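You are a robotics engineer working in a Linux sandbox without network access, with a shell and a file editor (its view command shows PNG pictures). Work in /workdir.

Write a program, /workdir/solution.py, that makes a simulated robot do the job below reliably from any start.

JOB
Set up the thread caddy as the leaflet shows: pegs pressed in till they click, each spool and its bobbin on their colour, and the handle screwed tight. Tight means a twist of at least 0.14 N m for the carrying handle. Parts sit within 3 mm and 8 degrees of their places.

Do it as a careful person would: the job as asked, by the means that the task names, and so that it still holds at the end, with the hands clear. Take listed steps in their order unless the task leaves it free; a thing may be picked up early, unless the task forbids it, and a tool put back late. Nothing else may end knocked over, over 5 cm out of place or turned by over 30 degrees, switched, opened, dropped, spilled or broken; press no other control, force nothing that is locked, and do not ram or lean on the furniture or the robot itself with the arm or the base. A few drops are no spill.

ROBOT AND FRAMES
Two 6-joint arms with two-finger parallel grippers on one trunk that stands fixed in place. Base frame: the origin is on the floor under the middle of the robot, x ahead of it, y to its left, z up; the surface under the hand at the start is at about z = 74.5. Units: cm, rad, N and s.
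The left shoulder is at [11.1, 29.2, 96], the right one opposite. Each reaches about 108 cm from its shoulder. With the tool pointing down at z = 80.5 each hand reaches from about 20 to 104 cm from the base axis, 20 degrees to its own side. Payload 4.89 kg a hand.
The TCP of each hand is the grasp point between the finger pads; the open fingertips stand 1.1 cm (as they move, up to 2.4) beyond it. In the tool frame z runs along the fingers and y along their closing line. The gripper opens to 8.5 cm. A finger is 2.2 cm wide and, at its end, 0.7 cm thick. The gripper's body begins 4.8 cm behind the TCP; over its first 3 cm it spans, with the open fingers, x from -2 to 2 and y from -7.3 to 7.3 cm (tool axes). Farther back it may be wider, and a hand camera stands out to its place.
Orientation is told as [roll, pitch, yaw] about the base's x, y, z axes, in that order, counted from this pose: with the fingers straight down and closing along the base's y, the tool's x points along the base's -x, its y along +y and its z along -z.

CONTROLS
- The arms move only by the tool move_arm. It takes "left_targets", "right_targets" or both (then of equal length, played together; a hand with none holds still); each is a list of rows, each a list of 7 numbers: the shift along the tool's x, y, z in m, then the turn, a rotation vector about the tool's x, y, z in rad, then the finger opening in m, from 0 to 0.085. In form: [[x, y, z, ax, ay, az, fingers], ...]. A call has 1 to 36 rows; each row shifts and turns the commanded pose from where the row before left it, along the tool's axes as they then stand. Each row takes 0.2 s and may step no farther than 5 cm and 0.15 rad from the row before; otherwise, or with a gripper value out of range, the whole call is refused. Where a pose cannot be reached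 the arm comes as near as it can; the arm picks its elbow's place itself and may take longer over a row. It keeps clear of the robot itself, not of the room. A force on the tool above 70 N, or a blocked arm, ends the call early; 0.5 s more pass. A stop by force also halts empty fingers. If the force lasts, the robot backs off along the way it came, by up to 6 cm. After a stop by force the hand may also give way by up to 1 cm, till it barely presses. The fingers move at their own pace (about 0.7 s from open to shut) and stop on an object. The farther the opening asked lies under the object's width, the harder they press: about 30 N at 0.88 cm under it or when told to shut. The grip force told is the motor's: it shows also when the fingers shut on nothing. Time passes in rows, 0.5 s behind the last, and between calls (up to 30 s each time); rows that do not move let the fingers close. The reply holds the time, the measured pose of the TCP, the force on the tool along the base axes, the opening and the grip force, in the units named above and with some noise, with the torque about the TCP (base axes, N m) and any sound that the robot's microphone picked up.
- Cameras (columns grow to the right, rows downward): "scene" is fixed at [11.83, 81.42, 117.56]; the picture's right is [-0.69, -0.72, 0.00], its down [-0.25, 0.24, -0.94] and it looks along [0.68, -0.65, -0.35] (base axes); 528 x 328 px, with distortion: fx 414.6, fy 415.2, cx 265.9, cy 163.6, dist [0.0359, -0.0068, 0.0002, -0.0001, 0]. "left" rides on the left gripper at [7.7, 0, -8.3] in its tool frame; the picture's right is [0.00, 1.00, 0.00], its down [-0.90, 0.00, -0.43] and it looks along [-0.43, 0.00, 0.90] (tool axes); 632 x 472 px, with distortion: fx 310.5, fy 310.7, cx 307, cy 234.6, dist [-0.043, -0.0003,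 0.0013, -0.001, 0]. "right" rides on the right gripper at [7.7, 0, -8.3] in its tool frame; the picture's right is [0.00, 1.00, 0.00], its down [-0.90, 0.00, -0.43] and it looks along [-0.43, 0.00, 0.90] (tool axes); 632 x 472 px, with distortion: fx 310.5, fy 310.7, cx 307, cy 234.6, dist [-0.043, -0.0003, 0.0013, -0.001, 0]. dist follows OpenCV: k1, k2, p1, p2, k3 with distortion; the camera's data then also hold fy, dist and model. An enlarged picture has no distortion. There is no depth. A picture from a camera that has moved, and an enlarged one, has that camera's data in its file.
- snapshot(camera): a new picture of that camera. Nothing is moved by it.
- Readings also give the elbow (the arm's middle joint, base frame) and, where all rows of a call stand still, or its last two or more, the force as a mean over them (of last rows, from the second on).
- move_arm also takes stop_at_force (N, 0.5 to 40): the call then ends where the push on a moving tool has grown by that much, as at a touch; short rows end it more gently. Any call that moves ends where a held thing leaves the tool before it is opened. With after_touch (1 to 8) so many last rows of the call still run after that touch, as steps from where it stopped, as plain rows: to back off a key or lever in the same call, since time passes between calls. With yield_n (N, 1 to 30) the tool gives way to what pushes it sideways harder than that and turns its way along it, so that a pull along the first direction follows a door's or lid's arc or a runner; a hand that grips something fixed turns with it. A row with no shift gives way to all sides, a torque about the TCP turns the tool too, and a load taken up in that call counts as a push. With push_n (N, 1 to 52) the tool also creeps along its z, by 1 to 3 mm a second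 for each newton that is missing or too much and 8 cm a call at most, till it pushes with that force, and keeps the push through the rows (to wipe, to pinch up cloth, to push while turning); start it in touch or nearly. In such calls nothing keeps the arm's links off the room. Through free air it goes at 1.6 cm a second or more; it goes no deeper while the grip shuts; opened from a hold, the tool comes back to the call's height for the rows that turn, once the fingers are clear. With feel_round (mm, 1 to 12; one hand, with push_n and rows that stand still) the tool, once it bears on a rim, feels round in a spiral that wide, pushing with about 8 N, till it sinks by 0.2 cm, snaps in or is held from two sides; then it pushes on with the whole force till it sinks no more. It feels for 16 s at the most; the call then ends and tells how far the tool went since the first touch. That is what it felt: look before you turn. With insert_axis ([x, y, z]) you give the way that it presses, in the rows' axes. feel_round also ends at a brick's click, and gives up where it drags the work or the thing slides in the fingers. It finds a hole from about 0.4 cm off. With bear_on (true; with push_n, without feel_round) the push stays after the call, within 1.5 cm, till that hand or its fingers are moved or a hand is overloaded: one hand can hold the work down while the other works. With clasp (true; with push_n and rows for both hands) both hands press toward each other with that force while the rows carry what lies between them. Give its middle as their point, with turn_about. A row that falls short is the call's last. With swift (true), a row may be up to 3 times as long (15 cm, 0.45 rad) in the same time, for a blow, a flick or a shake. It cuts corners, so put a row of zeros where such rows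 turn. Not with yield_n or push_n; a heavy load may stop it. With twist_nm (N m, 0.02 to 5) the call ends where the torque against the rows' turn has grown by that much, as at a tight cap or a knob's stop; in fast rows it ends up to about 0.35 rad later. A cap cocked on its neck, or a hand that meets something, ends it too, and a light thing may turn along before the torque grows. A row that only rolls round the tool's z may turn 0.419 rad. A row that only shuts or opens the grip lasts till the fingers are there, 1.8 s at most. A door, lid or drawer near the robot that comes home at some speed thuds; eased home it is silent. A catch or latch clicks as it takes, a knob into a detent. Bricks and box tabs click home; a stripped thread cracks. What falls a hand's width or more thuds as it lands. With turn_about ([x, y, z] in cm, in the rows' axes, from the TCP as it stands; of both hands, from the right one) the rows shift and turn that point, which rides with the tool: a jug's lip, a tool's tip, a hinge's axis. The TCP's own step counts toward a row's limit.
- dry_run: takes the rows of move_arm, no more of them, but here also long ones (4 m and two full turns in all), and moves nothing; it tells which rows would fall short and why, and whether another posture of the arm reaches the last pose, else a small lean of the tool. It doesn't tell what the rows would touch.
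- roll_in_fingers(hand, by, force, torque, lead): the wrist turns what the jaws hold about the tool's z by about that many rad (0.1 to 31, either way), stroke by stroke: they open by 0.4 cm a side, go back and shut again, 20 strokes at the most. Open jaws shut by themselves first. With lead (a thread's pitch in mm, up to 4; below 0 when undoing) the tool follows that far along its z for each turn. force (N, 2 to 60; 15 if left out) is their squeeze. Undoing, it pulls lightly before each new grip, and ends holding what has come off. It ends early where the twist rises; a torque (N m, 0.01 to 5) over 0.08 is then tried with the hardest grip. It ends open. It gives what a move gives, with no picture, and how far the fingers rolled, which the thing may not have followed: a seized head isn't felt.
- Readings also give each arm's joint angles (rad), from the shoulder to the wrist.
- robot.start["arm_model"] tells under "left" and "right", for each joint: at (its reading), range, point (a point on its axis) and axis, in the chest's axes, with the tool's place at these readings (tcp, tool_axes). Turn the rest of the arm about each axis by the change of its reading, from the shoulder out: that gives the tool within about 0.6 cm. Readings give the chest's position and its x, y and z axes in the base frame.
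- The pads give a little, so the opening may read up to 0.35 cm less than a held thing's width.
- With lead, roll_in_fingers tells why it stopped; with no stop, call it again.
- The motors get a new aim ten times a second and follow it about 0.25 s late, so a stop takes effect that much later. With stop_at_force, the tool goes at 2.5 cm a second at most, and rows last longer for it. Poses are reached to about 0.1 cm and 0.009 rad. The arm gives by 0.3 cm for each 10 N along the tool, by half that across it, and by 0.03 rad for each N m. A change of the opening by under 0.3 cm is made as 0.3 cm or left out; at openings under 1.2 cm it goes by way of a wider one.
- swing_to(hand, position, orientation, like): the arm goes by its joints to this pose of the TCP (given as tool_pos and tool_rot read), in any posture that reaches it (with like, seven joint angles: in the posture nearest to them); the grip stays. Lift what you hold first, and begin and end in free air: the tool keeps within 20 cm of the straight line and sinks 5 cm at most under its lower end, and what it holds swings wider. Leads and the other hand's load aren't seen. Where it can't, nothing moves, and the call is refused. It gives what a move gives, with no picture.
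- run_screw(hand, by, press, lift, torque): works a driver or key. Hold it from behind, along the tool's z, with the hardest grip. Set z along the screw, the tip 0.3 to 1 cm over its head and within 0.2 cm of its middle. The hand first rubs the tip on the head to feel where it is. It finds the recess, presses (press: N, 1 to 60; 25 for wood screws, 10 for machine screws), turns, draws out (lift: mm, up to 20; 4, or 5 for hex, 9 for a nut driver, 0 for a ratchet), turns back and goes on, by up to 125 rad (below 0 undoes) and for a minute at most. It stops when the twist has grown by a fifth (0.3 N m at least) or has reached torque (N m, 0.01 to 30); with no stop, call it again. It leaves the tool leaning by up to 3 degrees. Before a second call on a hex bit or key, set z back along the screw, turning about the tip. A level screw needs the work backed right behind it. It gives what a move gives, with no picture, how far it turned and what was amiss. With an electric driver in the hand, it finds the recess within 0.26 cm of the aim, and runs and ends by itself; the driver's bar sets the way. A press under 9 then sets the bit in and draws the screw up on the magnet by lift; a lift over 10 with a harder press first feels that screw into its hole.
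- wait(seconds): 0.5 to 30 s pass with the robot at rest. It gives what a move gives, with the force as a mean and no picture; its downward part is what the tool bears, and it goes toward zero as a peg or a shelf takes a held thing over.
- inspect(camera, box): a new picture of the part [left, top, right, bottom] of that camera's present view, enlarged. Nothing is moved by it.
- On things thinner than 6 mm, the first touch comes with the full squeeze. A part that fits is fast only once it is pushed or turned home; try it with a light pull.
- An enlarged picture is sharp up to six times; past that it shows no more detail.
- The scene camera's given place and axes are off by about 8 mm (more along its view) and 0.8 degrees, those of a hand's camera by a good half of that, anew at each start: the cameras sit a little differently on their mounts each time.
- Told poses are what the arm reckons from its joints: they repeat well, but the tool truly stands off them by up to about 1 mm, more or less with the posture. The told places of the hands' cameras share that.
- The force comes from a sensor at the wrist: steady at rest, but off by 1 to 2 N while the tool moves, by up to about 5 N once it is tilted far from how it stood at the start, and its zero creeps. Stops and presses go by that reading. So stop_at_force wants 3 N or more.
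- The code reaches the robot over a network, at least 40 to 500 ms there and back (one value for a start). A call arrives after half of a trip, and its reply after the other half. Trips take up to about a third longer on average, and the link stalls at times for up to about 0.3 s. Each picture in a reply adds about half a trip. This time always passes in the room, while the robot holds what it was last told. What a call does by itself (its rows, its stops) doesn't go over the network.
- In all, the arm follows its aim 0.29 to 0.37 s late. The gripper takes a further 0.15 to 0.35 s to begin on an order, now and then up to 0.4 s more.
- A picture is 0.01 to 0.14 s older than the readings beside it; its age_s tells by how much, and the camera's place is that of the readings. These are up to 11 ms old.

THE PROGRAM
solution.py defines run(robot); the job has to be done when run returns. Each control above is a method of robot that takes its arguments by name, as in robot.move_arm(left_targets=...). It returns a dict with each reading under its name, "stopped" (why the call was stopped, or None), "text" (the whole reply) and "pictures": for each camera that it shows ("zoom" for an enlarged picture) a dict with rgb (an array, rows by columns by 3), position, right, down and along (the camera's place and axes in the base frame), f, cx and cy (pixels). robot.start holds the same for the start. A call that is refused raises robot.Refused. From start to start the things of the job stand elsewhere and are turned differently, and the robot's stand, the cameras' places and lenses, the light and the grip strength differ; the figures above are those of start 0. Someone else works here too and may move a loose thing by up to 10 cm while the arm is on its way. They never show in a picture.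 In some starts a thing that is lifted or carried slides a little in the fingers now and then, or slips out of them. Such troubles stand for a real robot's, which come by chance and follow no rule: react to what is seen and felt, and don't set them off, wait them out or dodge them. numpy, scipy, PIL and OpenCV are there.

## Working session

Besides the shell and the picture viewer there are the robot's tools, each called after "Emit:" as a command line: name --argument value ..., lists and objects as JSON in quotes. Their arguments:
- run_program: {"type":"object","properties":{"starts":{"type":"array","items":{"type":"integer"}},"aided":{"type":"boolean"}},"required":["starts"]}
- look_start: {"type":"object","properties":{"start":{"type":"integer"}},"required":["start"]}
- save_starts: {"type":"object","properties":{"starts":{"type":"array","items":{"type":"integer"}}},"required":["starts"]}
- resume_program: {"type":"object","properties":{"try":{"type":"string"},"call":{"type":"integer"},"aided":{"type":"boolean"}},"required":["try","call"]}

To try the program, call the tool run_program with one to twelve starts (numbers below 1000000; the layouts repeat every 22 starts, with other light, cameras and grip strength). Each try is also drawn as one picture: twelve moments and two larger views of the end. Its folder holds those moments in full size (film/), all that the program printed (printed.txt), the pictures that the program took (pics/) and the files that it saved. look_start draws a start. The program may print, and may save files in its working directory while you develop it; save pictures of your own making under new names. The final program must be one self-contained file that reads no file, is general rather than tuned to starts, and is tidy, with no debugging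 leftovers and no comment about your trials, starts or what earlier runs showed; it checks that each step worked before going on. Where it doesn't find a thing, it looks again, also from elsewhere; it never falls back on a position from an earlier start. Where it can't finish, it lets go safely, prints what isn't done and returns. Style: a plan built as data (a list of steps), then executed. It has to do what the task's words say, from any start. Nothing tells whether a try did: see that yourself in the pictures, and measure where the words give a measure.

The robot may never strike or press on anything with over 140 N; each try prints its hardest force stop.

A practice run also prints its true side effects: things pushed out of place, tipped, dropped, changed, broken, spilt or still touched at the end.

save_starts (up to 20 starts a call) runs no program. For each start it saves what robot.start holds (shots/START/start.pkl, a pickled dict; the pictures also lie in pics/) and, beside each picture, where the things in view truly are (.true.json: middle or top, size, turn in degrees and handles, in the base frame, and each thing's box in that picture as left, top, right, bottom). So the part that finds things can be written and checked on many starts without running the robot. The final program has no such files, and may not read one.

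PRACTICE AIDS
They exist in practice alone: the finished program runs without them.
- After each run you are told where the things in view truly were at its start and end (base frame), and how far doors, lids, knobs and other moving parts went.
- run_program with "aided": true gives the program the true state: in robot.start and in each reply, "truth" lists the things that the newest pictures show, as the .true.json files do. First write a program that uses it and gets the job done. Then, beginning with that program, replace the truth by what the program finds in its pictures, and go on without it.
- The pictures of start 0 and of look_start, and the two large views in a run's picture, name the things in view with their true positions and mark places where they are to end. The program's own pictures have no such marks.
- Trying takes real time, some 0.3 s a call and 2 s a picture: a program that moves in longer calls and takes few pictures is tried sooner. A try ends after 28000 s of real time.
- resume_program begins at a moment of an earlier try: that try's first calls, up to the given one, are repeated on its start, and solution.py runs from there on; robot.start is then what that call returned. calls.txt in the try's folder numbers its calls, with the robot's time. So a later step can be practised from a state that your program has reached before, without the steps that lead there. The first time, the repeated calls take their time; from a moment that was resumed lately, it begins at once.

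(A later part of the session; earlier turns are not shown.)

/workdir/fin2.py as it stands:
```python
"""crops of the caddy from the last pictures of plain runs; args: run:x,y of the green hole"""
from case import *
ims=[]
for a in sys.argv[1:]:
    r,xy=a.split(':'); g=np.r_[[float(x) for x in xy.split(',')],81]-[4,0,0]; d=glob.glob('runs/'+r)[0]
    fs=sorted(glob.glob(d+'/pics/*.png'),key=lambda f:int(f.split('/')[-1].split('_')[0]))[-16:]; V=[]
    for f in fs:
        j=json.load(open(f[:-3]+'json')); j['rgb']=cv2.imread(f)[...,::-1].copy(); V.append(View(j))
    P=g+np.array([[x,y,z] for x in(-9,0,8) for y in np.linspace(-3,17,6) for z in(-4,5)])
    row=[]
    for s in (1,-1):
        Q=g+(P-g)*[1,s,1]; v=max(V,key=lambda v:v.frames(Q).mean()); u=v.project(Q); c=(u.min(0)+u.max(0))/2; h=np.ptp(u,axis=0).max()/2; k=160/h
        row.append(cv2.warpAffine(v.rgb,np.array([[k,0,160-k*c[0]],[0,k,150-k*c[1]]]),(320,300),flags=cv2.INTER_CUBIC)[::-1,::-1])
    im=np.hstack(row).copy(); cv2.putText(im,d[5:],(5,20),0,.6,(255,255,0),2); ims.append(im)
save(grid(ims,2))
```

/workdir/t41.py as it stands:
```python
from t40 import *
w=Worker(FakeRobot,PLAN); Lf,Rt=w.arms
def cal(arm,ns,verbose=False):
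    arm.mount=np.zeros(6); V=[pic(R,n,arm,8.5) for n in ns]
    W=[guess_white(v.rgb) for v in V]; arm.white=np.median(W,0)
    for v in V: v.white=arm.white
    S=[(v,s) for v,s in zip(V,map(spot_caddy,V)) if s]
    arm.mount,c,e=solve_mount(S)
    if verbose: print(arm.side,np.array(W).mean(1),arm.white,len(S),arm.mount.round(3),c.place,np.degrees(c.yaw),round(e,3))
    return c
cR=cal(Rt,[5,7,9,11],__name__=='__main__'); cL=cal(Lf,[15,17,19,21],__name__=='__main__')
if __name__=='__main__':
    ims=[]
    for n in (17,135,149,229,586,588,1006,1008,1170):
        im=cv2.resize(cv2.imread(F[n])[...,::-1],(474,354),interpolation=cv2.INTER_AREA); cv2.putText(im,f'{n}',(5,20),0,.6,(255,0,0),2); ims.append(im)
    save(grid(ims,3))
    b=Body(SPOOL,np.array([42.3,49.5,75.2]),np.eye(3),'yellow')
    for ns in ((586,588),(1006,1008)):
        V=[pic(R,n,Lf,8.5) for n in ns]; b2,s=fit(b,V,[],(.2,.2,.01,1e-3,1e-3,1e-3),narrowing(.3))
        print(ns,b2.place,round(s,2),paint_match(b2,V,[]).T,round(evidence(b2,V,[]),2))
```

Emit:
run_program --starts '[116,117,118,119,120,121]'

```text
start 116: the program ran to its end; ended at 1291 s after 572 calls; force stops 0; side effects: none; picture: runs/043_start116/film.png
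truly, at the start (base frame, cm): red spool middle [55.5, 5.6, 77.4], turned -88.0 degrees; red bobbin middle [47.0, -32.0, 75.8], turned -18.0 degrees; yellow spool middle [63.5, 20.0, 77.4], turned -137.0 degrees; yellow bobbin middle [40.8, -40.8, 75.8], turned -23.0 degrees; green spool middle [57.0, 19.9, 77.4], turned 92.0 degrees; green bobbin middle [35.6, -52.5, 75.8], turned -51.0 degrees; blue spool middle [63.4, 5.3, 77.4], turned -27.0 degrees; blue bobbin middle [41.1, -35.7, 75.8], turned 136.0 degrees; purple spool middle [52.6, -1.3, 77.4], turned 11.0 degrees; purple bobbin middle [71.3, -32.8, 75.8], turned -119.0 degrees; pincushion middle [81.6, 2.3, 77.2], turned 24.0 degrees; thimble middle [68.7, -47.7, 76.4], turned -52.0 degrees; tape measure middle [60.7, -51.8, 76.3], turned -74.0 degrees; spool peg middle [51.4, -8.0, 79.4], turned -105.0 degrees; spool peg middle [50.2, -12.3, 79.4], turned -105.0 degrees; spool peg middle [49.1, -16.7, 79.4], turned -105.0 degrees
truly, at the end (base frame, cm): red spool middle [70.7, -10.4, 81.2], turned -126.0 degrees; red bobbin middle [70.6, -10.4, 84.0], turned -33.0 degrees; yellow spool middle [69.2, -16.0, 81.2], turned -90.0 degrees; yellow bobbin middle [69.2, -16.0, 84.0], turned 6.0 degrees; green spool middle [67.8, -21.6, 81.2], turned 53.0 degrees; green bobbin middle [67.8, -21.5, 84.0], turned -35.0 degrees; blue spool middle [66.3, -27.2, 81.2], turned 16.0 degrees; blue bobbin middle [66.2, -27.2, 84.0], turned 158.0 degrees; purple spool middle [64.8, -32.7, 81.2], turned 52.0 degrees; purple bobbin middle [64.7, -32.7, 84.0], turned -112.0 degrees; pincushion middle [62.2, -9.3, 79.2], turned 54.0 degrees; thimble middle [58.5, -23.9, 78.4], turned -53.0 degrees; tape measure middle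 [56.8, -30.0, 78.3], turned -44.0 degrees; spool peg middle [70.7, -10.3, 81.5], turned -165.0 degrees; spool peg middle [69.2, -15.9, 81.5], turned -150.0 degrees; spool peg middle [67.7, -21.5, 81.5], turned -150.0 degrees
The red spool: it has been moved.
The handle is tight: it bore 0.26 N m.
The caddy is set up.

start 117: the program ran to its end; ended at 1218 s after 562 calls; force stops 0; side effects: none; picture: runs/043_start117/film.png
truly, at the start (base frame, cm): red spool middle [82.2, 24.6, 77.4], turned -17.0 degrees; red bobbin middle [57.1, -28.4, 75.8], turned 176.0 degrees; yellow spool middle [62.9, 4.7, 77.4], turned 158.0 degrees; yellow bobbin middle [60.3, -40.8, 75.8], turned 63.0 degrees; green spool middle [69.4, 14.8, 77.4], turned 140.0 degrees; green bobbin middle [62.2, -26.0, 75.8], turned 142.0 degrees; blue spool middle [68.2, 2.1, 77.4], turned -55.0 degrees; blue bobbin middle [51.0, -30.6, 75.5], turned 95.0 degrees; purple spool middle [70.1, 27.1, 77.4], turned 16.0 degrees; purple bobbin middle [75.7, -39.8, 75.8], turned 136.0 degrees; pincushion middle [96.2, 8.1, 77.1], turned -137.0 degrees; thimble middle [60.9, -34.2, 76.4], turned -130.0 degrees; tape measure middle [78.5, -48.8, 76.3], turned -178.0 degrees; spool peg middle [63.9, -2.7, 79.4], turned -104.0 degrees; spool peg middle [62.8, -7.0, 79.4], turned -104.0 degrees; spool peg middle [61.8, -11.4, 79.4], turned -104.0 degrees
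truly, at the end (base frame, cm): red spool middle [83.2, -4.7, 81.2], turned -48.0 degrees; red bobbin middle [83.1, -4.7, 84.0], turned -153.0 degrees; yellow spool middle [81.8, -10.3, 81.2], turned -158.0 degrees; yellow bobbin middle [81.8, -10.4, 84.0], turned 92.0 degrees; green spool middle [80.5, -16.0, 81.2], turned 99.0 degrees; green bobbin middle [80.5, -16.0, 84.0], turned 173.0 degrees; blue spool middle [79.1, -21.5, 81.2], turned -9.0 degrees; blue bobbin middle [79.1, -21.6, 84.0], turned 159.0 degrees; purple spool middle [77.7, -27.2, 81.2], turned 24.0 degrees; purple bobbin middle [77.7, -27.2, 84.0], turned 157.0 degrees; pincushion middle [74.9, -3.8, 79.2], turned -132.0 degrees; thimble middle [71.3, -18.4, 78.4], turned -85.0 degrees; tape measure middle [69.7, -24.6, 78.3], turned -148.0 degrees; spool peg middle [83.2, -4.7, 81.6], turned -164.0 degrees; spool peg middle [81.9, -10.3, 81.5], turned -148.0 degrees; spool peg middle [80.5, -16.0, 81.5], turned -148.0 degrees
The handle is tight: it bore 0.24 N m.
The caddy is set up.

start 118: the program ran to its end; ended at 1165 s after 556 calls; force stops 0; side effects: none; picture: runs/043_start118/film.png
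truly, at the start (base frame, cm): red spool middle [52.6, 9.6, 77.4], turned -46.0 degrees; red bobbin middle [58.5, -38.2, 75.8], turned 179.0 degrees; yellow spool middle [73.2, 23.8, 77.4], turned -111.0 degrees; yellow bobbin middle [46.5, -19.0, 75.8], turned -151.0 degrees; green spool middle [66.6, 11.2, 77.4], turned -24.0 degrees; green bobbin middle [45.1, -25.3, 75.8], turned 153.0 degrees; blue spool middle [77.8, 30.8, 77.4], turned -133.0 degrees; blue bobbin middle [50.5, -27.4, 75.8], turned -102.0 degrees; purple spool middle [60.6, 38.7, 76.0], turned -8.0 degrees; purple bobbin middle [55.1, -30.8, 75.8], turned 20.0 degrees; pincushion middle [87.4, 12.6, 77.0], turned -21.0 degrees; thimble middle [69.9, -32.2, 76.4], turned -32.0 degrees; tape measure middle [70.6, -44.0, 76.3], turned 98.0 degrees; spool peg middle [55.0, 1.3, 79.4], turned -102.0 degrees; spool peg middle [54.1, -3.1, 79.4], turned -102.0 degrees; spool peg middle [53.2, -7.5, 79.4], turned -102.0 degrees
truly, at the end (base frame, cm): red spool middle [74.5, -0.1, 81.2], turned -91.0 degrees; red bobbin middle [74.4, -0.1, 84.0], turned -151.0 degrees; yellow spool middle [73.2, -5.7, 81.2], turned -157.0 degrees; yellow bobbin middle [73.3, -5.7, 84.0], turned -121.0 degrees; green spool middle [72.0, -11.4, 81.2], turned -70.0 degrees; green bobbin middle [72.0, -11.4, 84.0], turned 174.0 degrees; blue spool middle [70.8, -17.1, 81.2], turned -177.0 degrees; blue bobbin middle [70.9, -16.9, 84.0], turned -87.0 degrees; purple spool middle [69.7, -22.6, 81.2], turned -169.0 degrees; purple bobbin middle [69.7, -22.6, 84.0], turned 28.0 degrees; pincushion middle [66.0, 0.7, 79.2], turned 8.0 degrees; thimble middle [62.9, -14.1, 78.4], turned -92.0 degrees; tape measure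 middle [61.6, -20.4, 78.3], turned 128.0 degrees; spool peg middle [74.4, 0.0, 81.5], turned -161.0 degrees; spool peg middle [73.2, -5.7, 81.5], turned -148.0 degrees; spool peg middle [72.1, -11.4, 81.6], turned -147.0 degrees
The handle is tight: it bore 0.24 N m.
The caddy is set up.

start 119: the program ran to its end; ended at 1666 s after 716 calls; force stops 0; side effects: none; picture: runs/043_start119/film.png
truly, at the start (base frame, cm): red spool middle [74.0, 35.5, 77.4], turned 111.0 degrees; red bobbin middle [80.8, -31.2, 75.8], turned 150.0 degrees; yellow spool middle [61.2, 51.0, 77.4], turned -63.0 degrees; yellow bobbin middle [76.0, -33.2, 75.8], turned 104.0 degrees; green spool middle [53.7, 43.3, 77.4], turned 140.0 degrees; green bobbin middle [65.1, -11.3, 75.1], turned 92.0 degrees; blue spool middle [69.7, 43.0, 77.4], turned -130.0 degrees; blue bobbin middle [89.9, -17.6, 75.8], turned -86.0 degrees; purple spool middle [61.4, 11.4, 77.4], turned -118.0 degrees; purple bobbin middle [90.0, -9.7, 75.8], turned -64.0 degrees; pincushion middle [80.1, 46.0, 77.2], turned 106.0 degrees; thimble middle [88.2, -5.4, 76.4], turned 100.0 degrees; tape measure middle [97.2, -15.3, 76.3], turned 110.0 degrees; spool peg middle [64.8, 17.5, 79.4], turned -77.0 degrees; spool peg middle [65.8, 13.1, 79.4], turned -77.0 degrees; spool peg middle [66.8, 8.7, 79.4], turned -77.0 degrees
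truly, at the end (base frame, cm): red spool middle [82.9, 24.4, 81.2], turned 66.0 degrees; yellow spool middle [84.3, 18.8, 81.2], turned -109.0 degrees; yellow bobbin middle [84.2, 18.8, 84.0], turned 98.0 degrees; green spool middle [85.5, 13.1, 81.2], turned 94.0 degrees; green bobbin middle [85.6, 13.1, 84.0], turned 62.0 degrees; blue spool middle [86.9, 7.4, 81.2], turned -175.0 degrees; blue bobbin middle [86.9, 7.5, 84.0], turned -117.0 degrees; purple spool middle [88.2, 1.8, 81.2], turned -162.0 degrees; purple bobbin middle [88.2, 1.8, 84.0], turned -4.0 degrees; pincushion middle [75.0, 21.4, 79.2], turned 91.0 degrees; thimble middle [78.5, 6.8, 78.4], turned 29.0 degrees; tape measure middle [79.9, 0.5, 78.3], turned 125.0 degrees; spool peg middle [83.0, 24.4, 81.5], turned -2.0 degrees; spool peg middle [84.3, 18.8, 81.5], turned -166.0 degrees; spool peg middle [85.6, 13.1, 81.5], turned -32.0 degrees; spool peg middle [86.9, 7.5, 81.5], turned -32.0 degrees
The yellow spool: it has slipped out of the fingers.
The thimble: it has slipped out of the fingers.
The handle is tight: it bore 0.23 N m.
The caddy is set up.

start 120: the program ran to its end; ended at 1538 s after 799 calls; force stops 0; side effects: none; picture: runs/043_start120/film.png
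truly, at the start (base frame, cm): red spool middle [54.4, 29.2, 77.4], turned 108.0 degrees; red bobbin middle [75.8, -18.2, 75.8], turned 60.0 degrees; yellow spool middle [50.7, 21.8, 77.4], turned 18.0 degrees; yellow bobbin middle [58.9, -19.6, 75.8], turned -148.0 degrees; green spool middle [56.4, 44.0, 77.4], turned 85.0 degrees; green bobbin middle [77.0, -29.6, 75.8], turned 115.0 degrees; blue spool middle [46.5, 33.1, 77.4], turned 77.0 degrees; blue bobbin middle [61.1, 6.7, 75.8], turned -171.0 degrees; purple spool middle [64.0, 43.8, 77.4], turned 83.0 degrees; purple bobbin middle [67.2, -6.9, 75.8], turned -93.0 degrees; pincushion middle [75.2, 40.1, 77.2], turned 4.0 degrees; thimble middle [80.5, -5.0, 76.4], turned 124.0 degrees; tape measure middle [87.5, -21.6, 76.3], turned -14.0 degrees; spool peg middle [54.5, 17.6, 79.4], turned -77.0 degrees; spool peg middle [55.5, 13.2, 79.4], turned -77.0 degrees; spool peg middle [56.5, 8.8, 79.4], turned -77.0 degrees
truly, at the end (base frame, cm): red spool middle [72.6, 24.5, 81.2], turned 170.0 degrees; red bobbin middle [72.6, 24.5, 84.0], turned 86.0 degrees; yellow spool middle [74.0, 18.9, 81.2], turned -164.0 degrees; green spool middle [75.3, 13.2, 81.2], turned 35.0 degrees; blue spool middle [76.6, 7.5, 81.2], turned 35.0 degrees; blue bobbin middle [76.5, 7.5, 84.0], turned -156.0 degrees; purple spool middle [78.0, 1.9, 81.2], turned 36.0 degrees; purple bobbin middle [77.8, 1.9, 84.0], turned -40.0 degrees; pincushion middle [64.8, 21.5, 79.2], turned -12.0 degrees; thimble middle [68.2, 6.8, 78.4], turned -145.0 degrees; tape measure middle [69.6, 0.6, 78.3], turned -14.0 degrees; spool peg middle [72.7, 24.5, 81.5], turned -19.0 degrees; spool peg middle [74.0, 18.8, 81.5], turned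 -32.0 degrees; spool peg middle [75.3, 13.2, 81.5], turned -33.0 degrees; spool peg middle [76.6, 7.5, 81.5], turned -18.0 degrees; spool peg middle [77.9, 1.9, 81.5], turned -90.0 degrees
The red spool: it has slipped out of the fingers.
The yellow spool: it has slipped out of the fingers.
The yellow spool: it has slipped out of the fingers.
The red bobbin: it has been moved.
The handle: it does not go onto its seat.
The handle is tight: it bore 0.24 N m.
The caddy is set up.

start 121: the program ran to its end; ended at 1349 s after 643 calls; force stops 0; side effects: none; picture: runs/043_start121/film.png
truly, at the start (base frame, cm): red spool middle [72.4, 20.9, 77.4], turned -121.0 degrees; red bobbin middle [53.3, -38.7, 75.1], turned -94.0 degrees; yellow spool middle [72.6, 31.5, 77.4], turned -148.0 degrees; yellow bobbin middle [61.7, -50.0, 75.1], turned -25.0 degrees; green spool middle [58.1, 17.9, 77.4], turned 74.0 degrees; green bobbin middle [56.1, -25.7, 75.8], turned 2.0 degrees; blue spool middle [56.3, 8.4, 77.4], turned -160.0 degrees; blue bobbin middle [67.8, -35.1, 75.8], turned 124.0 degrees; purple spool middle [66.0, 27.1, 77.4], turned 105.0 degrees; purple bobbin middle [69.1, -26.6, 75.8], turned -125.0 degrees; pincushion middle [83.8, 32.2, 77.2], turned -44.0 degrees; thimble middle [75.5, -32.1, 76.4], turned -29.0 degrees; tape measure middle [76.7, -39.3, 76.3], turned -39.0 degrees; spool peg middle [60.9, 3.1, 79.4], turned -92.0 degrees; spool peg middle [60.8, -1.4, 79.4], turned -92.0 degrees; spool peg middle [60.6, -5.9, 79.4], turned -92.0 degrees
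truly, at the end (base frame, cm): red spool middle [80.4, 5.0, 81.2], turned -160.0 degrees; red bobbin middle [80.4, 5.0, 84.0], turned -65.0 degrees; yellow spool middle [80.2, -0.8, 81.2], turned 166.0 degrees; yellow bobbin middle [80.1, -0.8, 84.0], turned 80.0 degrees; green spool middle [79.9, -6.6, 81.2], turned 109.0 degrees; green bobbin middle [79.8, -6.6, 84.0], turned 17.0 degrees; blue spool middle [79.7, -12.4, 81.2], turned -115.0 degrees; blue bobbin middle [79.6, -12.4, 84.0], turned 138.0 degrees; purple spool middle [79.4, -18.3, 81.2], turned 126.0 degrees; purple bobbin middle [79.4, -18.3, 84.0], turned -100.0 degrees; pincushion middle [72.0, 4.2, 79.2], turned -60.0 degrees; thimble middle [71.4, -10.9, 78.4], turned -15.0 degrees; tape measure middle [71.0, -17.2, 78.3], turned -40.0 degrees; spool peg middle [80.4, 5.0, 81.5], turned -45.0 degrees; spool peg middle [80.1, -0.8, 81.5], turned -47.0 degrees; spool peg middle [79.9, -6.6, 81.6], turned -172.0 degrees
The tape measure: it does not go onto its seat.
The tape measure: it has slipped out of the fingers.
The handle is tight: it bore 0.24 N m.
The caddy is set up.
```

```bash
cd /workdir && python fin2.py '043*116':67.7,-21.5 '043*117':80.5,-16 '043*118':72.1,-11.4 '043*119':85.6,13.1 '043*120':75.3,13.2 '043*121':79.9,-6.6; ls runs/043_start120; cat t26.py
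```

```text
calls.txt
film
film.png
pics
printed.txt
solution.py
from case import *
r,a,b=sys.argv[1],float(sys.argv[2]),float(sys.argv[3]); F=picfiles(r); T={int(l.split()[0]):float(l.split()[1]) for l in open(f'runs/{r}/calls.txt')}
ims=[]
for n,f in F.items():
    if a<T[n]<b:
        im=cv2.resize(cv2.imread(f)[...,::-1],(316,236),interpolation=cv2.INTER_AREA); cv2.putText(im,f'{n} {T[n]:.0f}s',(5,20),0,.6,(255,255,0),2); ims.append(im)
save(grid(ims[:20],4))
```

View /workdir/v/s.png

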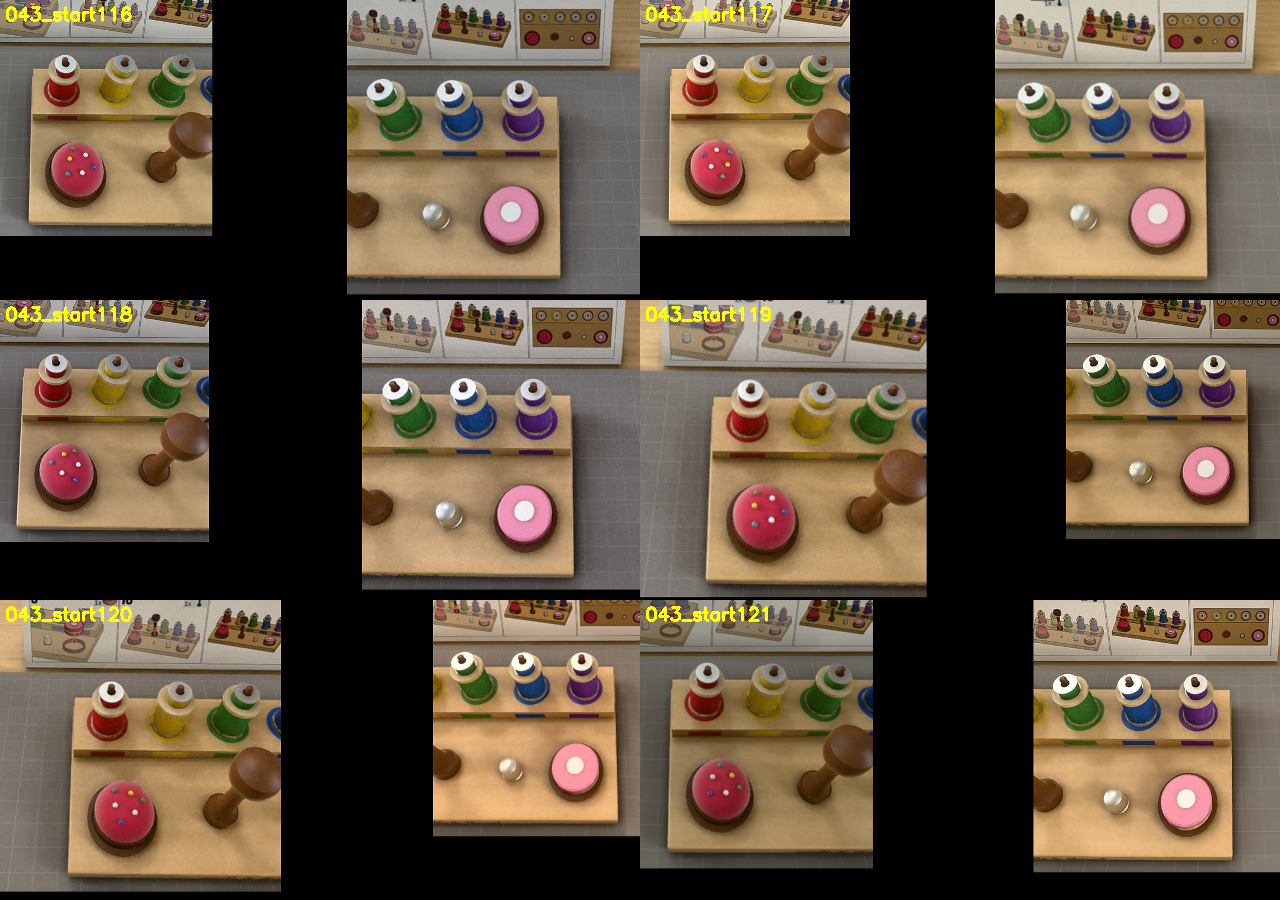

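```bash
cd /workdir && sed -n 1,109p src/b_parts.py | grep -nE "tape|TAPE|handle|HANDLE|entry|reversible" ; sed -n 500,503p runs/043_start121/calls.txt | cut -c1-260; awk '{print $1,$2,$3}' runs/043_start121/calls.txt | sed -n 470,600p | tr '\n' ';' ; echo; awk '{print $1,$2,$3}' runs/043_start120/calls.txt | sed -n 640,760p | tr '\n' ';'; sed -n 1,207p src/e_arm.py | grep -n "def slack" -A12; grep -n "def find_held" -A32 src/*.py | cut -d- -f3-
```

```text
28:TAPE = Shape(Lathe([(0, 0, "no button", False), (0.7, 0, "pink", False), (2.2, 0, "printed", True),
31:HANDLE = Shape(turned("brown", (0.3, 0, 1), (1.34, 0, 1), (1.34, 1.2, 1), (1.2, 1.2, 0), (0.7, 2.0, 0), (0.58, 4.9, 0),
71:    It is spotted by a patch of one of its paints, of about the area given. Its entry is how far it goes down
79:    reversible: bool
80:    entry: float
88:    Kind("tape measure", TAPE, ("pink",), 20, False, 0.8, (
95:    Kind("handle", HANDLE, ("brown",), 26, False, 0.8, (
500 981.3 s move_arm
501 981.5 s inspect
502 983.4 s move_arm
503 985.5 s move_arm
470 940.1 s;471 941.1 s;472 941.3 s;473 943.0 s;474 945.0 s;475 946.5 s;476 947.5 s;477 947.8 s;478 949.6 s;479 951.8 s;480 953.2 s;481 954.2 s;482 954.4 s;483 956.3 s;484 958.4 s;485 959.8 s;486 960.7 s;487 960.9 s;488 962.6 s;489 965.7 s;490 967.1 s;491 969.0 s;492 970.4 s;493 972.4 s;494 973.8 s;495 974.8 s;496 975.0 s;497 976.7 s;498 978.9 s;499 980.3 s;500 981.3 s;501 981.5 s;502 983.4 s;503 985.5 s;504 986.9 s;505 987.9 s;506 990.0 s;507 996.0 s;508 998.0 s;509 1000.8 s;510 1001.0 s;511 1001.4 s;512 1003.7 s;513 1003.9 s;514 1004.1 s;515 1006.9 s;516 1007.1 s;517 1007.4 s;518 1009.7 s;519 1009.9 s;520 1010.3 s;521 1013.2 s;522 1017.8 s;523 1018.0 s;524 1018.3 s;525 1020.6 s;526 1020.8 s;527 1021.1 s;528 1023.8 s;529 1024.0 s;530 1024.3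 s;531 1026.6 s;532 1026.8 s;533 1027.2 s;534 1037.0 s;535 1040.4 s;536 1040.6 s;537 1044.8 s;538 1045.0 s;539 1047.9 s;540 1048.1 s;541 1052.3 s;542 1052.5 s;543 1055.0 s;544 1056.6 s;545 1058.8 s;546 1059.0 s;547 1060.6 s;548 1060.8 s;549 1062.4 s;550 1066.0 s;551 1067.4 s;552 1069.4 s;553 1071.0 s;554 1071.1 s;555 1076.3 s;556 1081.0 s;557 1081.2 s;558 1085.4 s;559 1085.5 s;560 1093.4 s;561 1093.6 s;562 1097.7 s;563 1097.9 s;564 1100.1 s;565 1101.7 s;566 1105.7 s;567 1105.9 s;568 1108.3 s;569 1111.0 s;570 1112.4 s;571 1114.4 s;572 1116.2 s;573 1119.7 s;574 1119.9 s;575 1124.0 s;576 1124.4 s;577 1128.2 s;578 1128.4 s;579 1132.5 s;580 1132.7 s;581 1135.4 s;582 1137.0 s;583 1139.7 s;584 1139.9 s;585 1142.2 s;586 1142.5 s;587 1144.1 s;588 1147.2 s;589 1148.6 s;590 1179.1 s;591 1180.1 s;592 1211.3 s;593 1212.3 s;594 1242.5 s;595 1243.5 s;596 1281.2 s;597 1282.5 s;598 1283.7 s;599 1284.9 s;600 1286.0 s;
640 1212.1 s;641 1216.1 s;642 1216.2 s;643 1218.9 s;644 1220.4 s;645 1223.1 s;646 1223.2 s;647 1226.3 s;648 1226.4 s;649 1227.7 s;650 1229.9 s;651 1231.3 s;652 1232.2 s;653 1232.3 s;654 1233.9 s;655 1236.2 s;656 1237.5 s;657 1238.4 s;658 1238.6 s;659 1240.1 s;660 1242.5 s;661 1243.9 s;662 1244.8 s;663 1244.9 s;664 1246.5 s;665 1248.8 s;666 1250.1 s;667 1251.0 s;668 1251.1 s;669 1252.7 s;670 1254.9 s;671 1256.2 s;672 1257.1 s;673 1257.2 s;674 1258.8 s;675 1261.1 s;676 1262.4 s;677 1263.3 s;678 1263.4 s;679 1265.2 s;680 1267.5 s;681 1268.8 s;682 1269.7 s;683 1269.8 s;684 1271.7 s;685 1273.8 s;686 1275.2 s;687 1276.1 s;688 1276.2 s;689 1278.0 s;690 1280.1 s;691 1281.5 s;692 1282.4 s;693 1282.5 s;694 1284.1 s;695 1286.5 s;696 1287.8 s;697 1288.8 s;698 1288.9 s;699 1290.7 s;700 1292.8 s;701 1294.2 s;702 1295.1 s;703 1298.0 s;704 1304.1 s;705 1305.4 s;706 1307.1 s;707 1308.6 s;708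 1311.4 s;709 1311.5 s;710 1311.7 s;711 1313.9 s;712 1314.0 s;713 1314.2 s;714 1316.8 s;715 1316.9 s;716 1317.1 s;717 1319.3 s;718 1319.5 s;719 1319.6 s;720 1321.8 s;721 1326.9 s;722 1327.0 s;723 1327.2 s;724 1329.4 s;725 1329.5 s;726 1329.7 s;727 1332.3 s;728 1332.4 s;729 1332.6 s;730 1334.8 s;731 1334.9 s;732 1335.1 s;733 1344.0 s;734 1347.0 s;735 1347.1 s;736 1351.1 s;737 1351.2 s;738 1354.8 s;739 1354.9 s;740 1358.9 s;741 1359.0 s;742 1361.6 s;743 1363.1 s;744 1365.7 s;745 1365.8 s;746 1368.0 s;747 1368.1 s;748 1369.7 s;749 1372.7 s;750 1374.0 s;751 1394.3 s;752 1399.6 s;753 1420.2 s;754 1425.5 s;755 1446.6 s;756 1452.0 s;757 1481.1 s;758 1484.6 s;759 1485.7 s;760 1486.8 s;174:    def slack(self):
175-        """How far the load could slide down and still hang in the fingers."""
176-        return float(np.clip(self.held().points(0.5)[:, 2].max() - self.hand().points(0.35)[:, 2].min(), 0.5, 5.5))
177-
178-    def pose_to_put(self, target):
179-        """The nearest pose that has the load where the target is."""
180-        axes = swing(self.held().axis, target.axis) @ self.pose.axes
181-        return Pose(target.place - axes @ self.load.place, axes)
182-
183-    def camera_at(self, pose, gap=None):
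184-        """What the camera's view would be at this pose, without a picture."""
185-        view = copy.copy(self.camera)
186-        view.told_eye, view.told_axes = pose.place + pose.axes @ CAMERA_PLACE, pose.axes @ self.camera_axes
src/d_parts.py:207:def find_held(body, view, others, jaws, slack):
    """A held part, which may have slid down by up to the slack, and how well the picture bears it out.

    Between the jaws only the edges that run across the way of a slide tell of it: the others pass for the fingers'.
    """
    in_the_open = unexplained(view, [jaws])

    def scores(guess, shifts=np.zeros((1, 3))):
        points, directions = seen_edges(guess, view, others, 0.1)
        if len(points) < 8:
            return np.full(len(shifts), -np.inf)
        along, down = (unit(view.project(points + 0.01 * way) - view.project(points)) for way in (directions, Z))
        telling = np.abs((along * down).sum(1)) < 0.8
        counts = np.maximum(sample(in_the_open, view.project(points + shifts[:, None])), telling)
        return ((edge_match(view, points, directions, shifts, 0.05) - 0.3) * counts).sum(1) / max(telling.sum(), 8)

    steady = fit(body, [view], others, (0.08, 0.05, 0.04, 0.006, 0.012, 0.001), narrowing(0.2), jaws.axes)
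    centred = body.moved((steady[0].middle - body.middle) @ jaws.axes[:, 1] * jaws.axes[:, 1])
    drops = np.outer(np.arange(-1.0, slack, 0.03), -Z)
    likeliest = centred.moved(drops[scores(centred, drops).argmax()])
    slid = fit(likeliest, [view], others, (0.15, 0.05, 0.2, 0.006, 0.03, 0.001), narrowing(0.2), jaws.axes)
    return slid if scores(slid[0])[0] > scores(steady[0])[0] + 0.1 else steady


def find_caddy_near(caddy, views, others):
    """The caddy, which should be about where it was but may have been moved, and how well the pictures bear it out."""
    def fitted(guess):
        return fit(guess, views, others, (0.15, 0.15, 0.001, 1e-4, 1e-4, 0.003), narrowing(0.3), step=0.25)

    best = fitted(caddy)
    for radius, widest in ((2.5, 0.15), (11, 0.5)):
        if best[1] < 0.55:
            guesses = [slide(caddy.moved(np.zeros(3), turn(yaw * Z)), views, [], disc(radius, 0.1 + radius / 40), 0.15)
```

```bash
cd /workdir && export OMP_NUM_THREADS=1 && python t26.py 043_start121 895 1001 && cp v/s.png v/a.png && python t26.py 043_start120 1215 1312 && cp v/s.png v/b.png; cat case.py | head -60; cat t42.py | head -50
```

```text
from sv import *
np.set_printoptions(precision=2,suppress=True,linewidth=200)
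def mk(b): return None if b is None else Body(globals()[b[0]],b[1],b[2],b[3])
def case(path):
    D=pickle.load(open(glob.glob(path)[0],'rb')); V=[]
    for d in D['views']:
        v=View.__new__(View); v.__dict__.update(d); v.of_interest=True; v.rgb=cv2.imdecode(d['rgb'],1); v.blockers=[Body(hand_shape(v.hand[2]),v.hand[0],v.hand[1])]; V.append(v)
    D['views']=V; D['body']=mk(D['body']); D['others']=[mk(o) for o in D['others']]
    return D
class FakeRobot:
    start=pickle.load(open(sorted(glob.glob('/workdir/shots/*/start.pkl'))[0],'rb'))
def restore(S):
    """Worker from a saved state"""
    w=Worker(FakeRobot,PLAN); c=w.scene=Scene(PLAN,mk(S['caddy'])); c.rack=mk(S['rack'])
    c.ground=Relief(mk(S['frame']),(cv2.imdecode(S['heights'],-1)/100+TABLE_Z).astype(np.float32),S['limits'])
    c.loose={PLAN[k]:mk(b) for k,b in S['loose'].items()}; c.done=[PLAN[k] for k in S['done']]
    for a,d in zip(w.arms,S['arms']):
        a.mount,a.white,a.opening,a.pose,a.gap=d['mount'],d['white'],d['opening'],Pose(*d['pose']),d['gap']
        if a.side==S['arm']: w.arm=a
    return w
def state(run,k): return restore(pickle.load(open(glob.glob(f'runs/{run}/state{k:02d}.pkl')[0],'rb')))
@functools.lru_cache(None)
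def picfiles(run):
    ns=[int(l.split()[0]) for l in open(f'runs/{run}/calls.txt') if 'inspect' in l or 'snapshot' in l]
    return dict(zip(ns,sorted(glob.glob(f'runs/{run}/pics/*.png'),key=lambda f:int(f.split('/')[-1].split('_')[0]))[3:]))
def pic(run,n,arm,gap=0):
    f=picfiles(run)[n]; d=json.load(open(f[:-3]+'json')); d['rgb']=cv2.imread(f)[...,::-1].copy()
    v=View(d,arm.mount,[],arm.white); axes=v.told_axes@arm.camera_axes.T; v.blockers=[arm.hand(Pose(v.told_eye-axes@([7.7,-.115,-8.28] if arm.side=='left' else [7.735,.08,-8.395]),axes),gap)]; v.tag=n
    return v
def parts(b,V,o):
    return f"sup {fit(b,V,o,[1e-4]*6,(0.05,))[1]:.2f} paint {paint_match(b,V,o).mean():.2f}"
def crop(v,b,others=(),size=300,outline=True,pad=1.3):
    u=v.project(b.points(.5)); c=(u.min(0)+u.max(0))/2; h=np.ptp(u,axis=0).max()/2*pad; s=size/2/h
    im=cv2.warpAffine(v.rgb,np.array([[s,0,size/2-s*c[0]],[0,s,size/2-s*c[1]]]),(size,size),flags=cv2.INTER_CUBIC)
    if outline:
        for p in (v.project(seen_edges(b,v,list(others),.2)[0])-c)*s+size/2: cv2.circle(im,(int(p[0]*8),int(p[1]*8)),8,(0,255,255),-1,cv2.LINE_AA,3)
    return im
from t41 import *
ims=[]
for seq,col in (((133,135,140,145,149,153,157,161),'red'),((252,254,259,264),'yellow'),((381,383),'green')):
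  load=None; c=cL
  for n in seq:
    v=pic(R,n,Lf,.58); h=v.blockers[0]; Lf.pose=Pose(h.place,h.axes); Lf.gap=.58
    if load is None:
        Lf.take(Body(PEG,h.place+(fingertip(.6)-1.9)*h.axes[:,2]-4.1*Z)); load=1
    held=Lf.held(); floor=c.to_base(HOLES[col])[2]+.35
    slack=np.clip(held.points(.5)[:,2].min()-floor,0,Lf.slack())
    b,s=find_held(held,v,[c],Lf.jaws(),slack); Lf.take(b)
    c,cs=find_caddy_near(c,[v],[b])
    print(n,'tcp',h.place,'load',Lf.load.place,Lf.load.axis.round(3)[:2],f'{s:.2f}','caddy',c.place[:2],f'{np.degrees(c.yaw):.2f} {cs:.2f}','tip-hole',b.place-c.to_base(HOLES[col]))
    if n in (133,135,140,145,149,254,259,383):
        u=v.project(b.place); k=3.0; im=cv2.warpAffine(v.rgb,np.array([[k,0,90-k*u[0]],[0,k,110-k*u[1]]]),(180,860),flags=cv2.INTER_CUBIC)
        for bb in (b,c):
            for p in (v.project(seen_edges(bb,v,[b] if bb is c else [],.25)[0])-u)*k+[90,110]: cv2.circle(im,(int(p[0]*8),int(p[1]*8)),8,(0,255,255),-1,cv2.LINE_AA,3)
        cv2.putText(im,str(n),(5,20),0,.6,(0,0,255),2); ims.append(im)
save(grid(ims,8))
```

View /workdir/v/a.png

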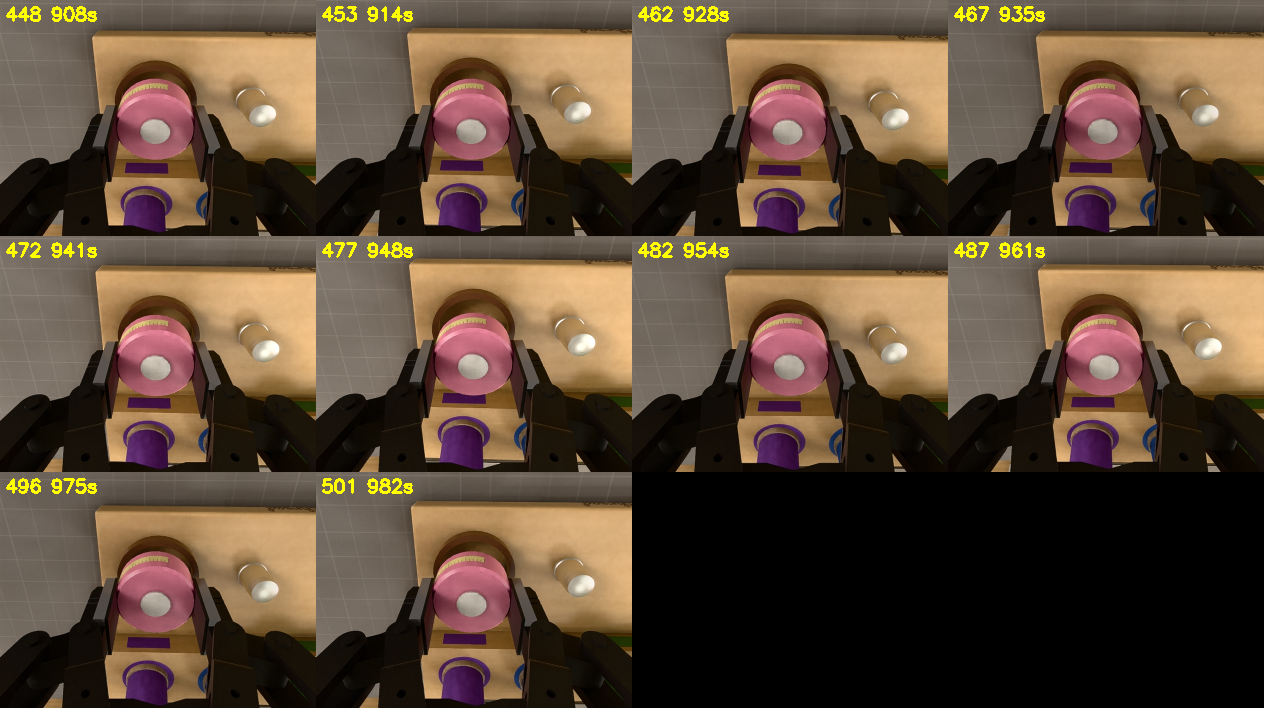

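View /workdir/v/b.png

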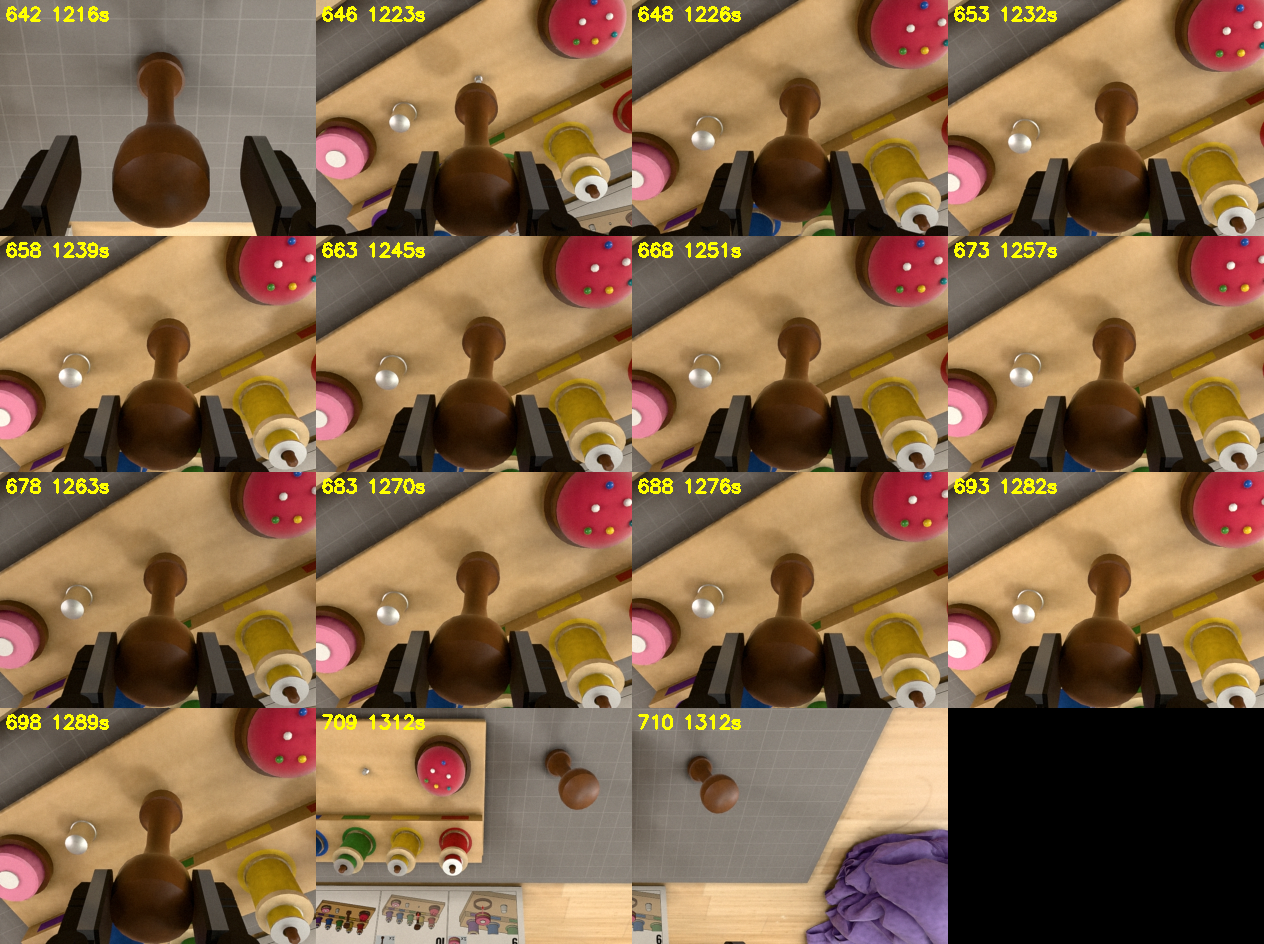

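```bash
cd /workdir && cat t41.py t40.py | head -50; sed -n 20,34p src/b_parts.py; sed -n 58,109p src/b_parts.py; grep -n "def take" -A10 src/e_arm.py; grep -nE "inspect|snapshot" runs/043_start121/calls.txt | awk -F: '{print $2}' | awk '$1<30 || ($1>425 && $1<470){printf "%s:%s ",$1,$4}'; echo;  grep -E "inspect|snapshot" runs/043_start120/calls.txt | awk '$1<30 || ($1>625 && $1<660){printf "%s:%s ",$1,$4}'
```

```text
from t40 import *
w=Worker(FakeRobot,PLAN); Lf,Rt=w.arms
def cal(arm,ns,verbose=False):
    arm.mount=np.zeros(6); V=[pic(R,n,arm,8.5) for n in ns]
    W=[guess_white(v.rgb) for v in V]; arm.white=np.median(W,0)
    for v in V: v.white=arm.white
    S=[(v,s) for v,s in zip(V,map(spot_caddy,V)) if s]
    arm.mount,c,e=solve_mount(S)
    if verbose: print(arm.side,np.array(W).mean(1),arm.white,len(S),arm.mount.round(3),c.place,np.degrees(c.yaw),round(e,3))
    return c
cR=cal(Rt,[5,7,9,11],__name__=='__main__'); cL=cal(Lf,[15,17,19,21],__name__=='__main__')
if __name__=='__main__':
    ims=[]
    for n in (17,135,149,229,586,588,1006,1008,1170):
        im=cv2.resize(cv2.imread(F[n])[...,::-1],(474,354),interpolation=cv2.INTER_AREA); cv2.putText(im,f'{n}',(5,20),0,.6,(255,0,0),2); ims.append(im)
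    save(grid(ims,3))
    b=Body(SPOOL,np.array([42.3,49.5,75.2]),np.eye(3),'yellow')
    for ns in ((586,588),(1006,1008)):
        V=[pic(R,n,Lf,8.5) for n in ns]; b2,s=fit(b,V,[],(.2,.2,.01,1e-3,1e-3,1e-3),narrowing(.3))
        print(ns,b2.place,round(s,2),paint_match(b2,V,[]).T,round(evidence(b2,V,[]),2))
from case import *
R='040_start131'; F=picfiles(R); T={int(l.split()[0]):float(l.split()[1]) for l in open(f'runs/{R}/calls.txt')}
ns=list(F)
# single pictures (not survey pairs)
single=[n for n in ns if n-1 not in F and n+1 not in F]
if __name__=='__main__':
    print([(n,int(T[n])) for n in single if T[n]<3300])
PEG = Shape(turned("varnish", (0, 0, 0), (0.17, 0, 1), (0.295, 0.15, 0), (0.295, 7.65, 0), (0.17, 7.8, 1), (0, 7.8, 0)))
SPOOL = reel(0.39, 1.595, 0.4, 1.475, 4.4, "wood")
BOBBIN = reel(0.395, 1.045, 0.12, 0.965, 1.2, "metal")
PINCUSHION = Shape(Lathe([(0, 0, "glossy", False), (2.49, 0, "brown", True), (2.49, 2.2, "cushion", True),
                          (2.4, 2.25, "cushion", False), (2.25, 2.9, "cushion", False), (1.75, 3.5, "cushion", False),
                          (0.95, 3.9, "cushion", False), (0, 4.0, "cushion", False)]))
THIMBLE = Shape(turned("metal", (0.72, 0, 1), (0.97, 0, 0), (0.97, 0.25, 1), (0.89, 0.25, 1), (0.86, 1.6, 0),
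                       (0.77, 2.12, 1), (0, 2.3, 0), (0, 2.0, 0), (0.65, 1.9, 0)))
TAPE = Shape(Lathe([(0, 0, "no button", False), (0.7, 0, "pink", False), (2.2, 0, "printed", True),
                    (2.2, 1.83, "printed", True), (2.05, 2.0, "pink", True), (0.8, 2.0, "metal", False),
                    (0.8, 2.1, "metal", True), (0, 2.1, "metal", False)]))
HANDLE = Shape(turned("brown", (0.3, 0, 1), (1.34, 0, 1), (1.34, 1.2, 1), (1.2, 1.2, 0), (0.7, 2.0, 0), (0.58, 4.9, 0),
                      (0.78, 7.3, 0), (1.58, 8.25, 0), (1.69, 9.15, 0), (1.59, 10.05, 1), (0.85, 10.55, 0), (0, 10.55, 0),
                      (0, 1, 0), (0.3, 1, 0)))


    height: float
    width: float
    reach: float
    cost: float
    offsets: tuple = (0, 0.5)
    endwise: bool = False


@dataclass(frozen=True)
class Kind:
    """A sort of loose part.

    It is spotted by a patch of one of its paints, of about the area given. Its entry is how far it goes down
    over, or into, the thing that takes it.
    """

    name: str
    shape: Shape
    paints: tuple
    patch: float
    reversible: bool
    entry: float
    grips: tuple


KINDS = {kind.name: kind for kind in (
    Kind("pincushion", PINCUSHION, ("cushion", "brown"), 22, False, 0.8, (
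        Grip(2.1, 4.98, 1.15, 0), Grip(2.1, 4.98, 0.85, 0.5), Grip(2.0, 4.98, 0.55, 2), Grip(1.3, 4.98, 1.0, 2),
        Grip(0.8, 4.98, 0.55, 3))),
    Kind("tape measure", TAPE, ("pink",), 20, False, 0.8, (
        Grip(1.8, 4.4, 0.85, 0), Grip(1.8, 4.4, 0.6, 1), Grip(1.0, 4.4, 0.8, 2), Grip(1.7, 4.4, 1.1, 2),
        Grip(0.4, 4.4, 0.6, 3))),
    Kind("spool", SPOOL, ("thread",), 8, True, 6.38, (
        Grip(4.2, 3.19, 2.2, 0), Grip(4.2, 3.19, 1.3, 0.6), Grip(3.0, 3.19, 1.3, 0.4), Grip(3.0, 3.19, 0.9, 0.6),
        Grip(3.0, 3.19, 0.6, 1.5), Grip(4.2, 3.19, 0.25, 5), Grip(2.2, 4.4, 0.9, 1, endwise=True),
        Grip(2.2, 4.4, -0.7, 3, endwise=True))),
    Kind("handle", HANDLE, ("brown",), 26, False, 0.8, (
        Grip(9.1, 3.38, 1.5, 0), Grip(9.1, 3.38, 0.9, 1.5), Grip(4.4, 1.25, 0.9, 0.2), Grip(4.4, 1.25, 0.6, 0.8),
        Grip(6.3, 1.45, 0.6, 2), Grip(0.6, 2.68, 0.9, 4))),
    Kind("peg", PEG, ("varnish",), 4, True, 1.42, (
        Grip(4.1, 0.6, 1.9, 0), Grip(4.1, 0.6, 1.1, 0.5), Grip(5.5, 0.6, 1.3, 1), Grip(5.5, 0.6, 0.6, 1.2),
        Grip(7.0, 0.6, 0.6, 2), Grip(3.9, 0.6, 0.14, 2, (0, 0.95)), Grip(5.5, 0.6, 0.14, 2.5, (0, 0.95)),
        Grip(7.0, 0.6, 0.14, 4, (0, 0.95)), Grip(3.9, 7.8, 0.18, 4, (0, 0.5, 0.8, 1.0), True))),
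    Kind("bobbin", BOBBIN, ("thread",), 1.3, True, 1.98, (
        Grip(1.1, 2.09, 0.95, 0), Grip(1.1, 2.09, 0.75, 0.5), Grip(1.1, 2.09, 0.55, 1.5), Grip(1.1, 2.09, 0.4, 3),
        Grip(0.6, 2.09, 0.6, 1), Grip(1.1, 2.09, 0.2, 5), Grip(0.6, 1.2, 0.6, 1, endwise=True),
        Grip(0.6, 1.2, 0.1, 3, endwise=True))),
    Kind("thimble", THIMBLE, ("shine", "sheen"), 2.2, False, 1.4, (
        Grip(1.4, 1.76, 1.05, 0), Grip(1.4, 1.76, 0.75, 0.5), Grip(1.3, 1.76, 0.5, 1.5), Grip(1.3, 1.76, 0.35, 2.5),
        Grip(1.65, 1.76, 0.35, 2.5), Grip(0.8, 1.8, 0.35, 3), Grip(1.15, 2.3, 0.5, 3, endwise=True))),
)}
165:    def take(self, body):
166-        """Notes that the hand holds this body."""
167-        self.load = replace(body, place=(body.place - self.pose.place) @ self.pose.axes, axes=self.pose.axes.T @ body.axes)
168-        self.load_gap = self.gap
169-
170-    def held(self, pose=None):
171-        pose = pose or self.pose
172-        return replace(self.load, place=pose.place + pose.axes @ self.load.place, axes=pose.axes @ self.load.axes)
173-
174-    def slack(self):
175-        """How far the load could slide down and still hang in the fingers."""
5:snapshot 7:snapshot 9:snapshot 11:snapshot 15:snapshot 17:snapshot 19:snapshot 21:snapshot 23:inspect 24:inspect 26:inspect 27:inspect 29:inspect 427:inspect 429:inspect 431:inspect 433:inspect 437:inspect 439:inspect 448:inspect 453:inspect 462:inspect 467:inspect 
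5:snapshot 7:snapshot 9:snapshot 11:snapshot 15:snapshot 17:snapshot 19:snapshot 21:snapshot 23:inspect 24:inspect 26:inspect 27:inspect 29:inspect 629:inspect 636:inspect 638:inspect 640:inspect 642:inspect 646:inspect 648:inspect 653:inspect 658:inspect 
```

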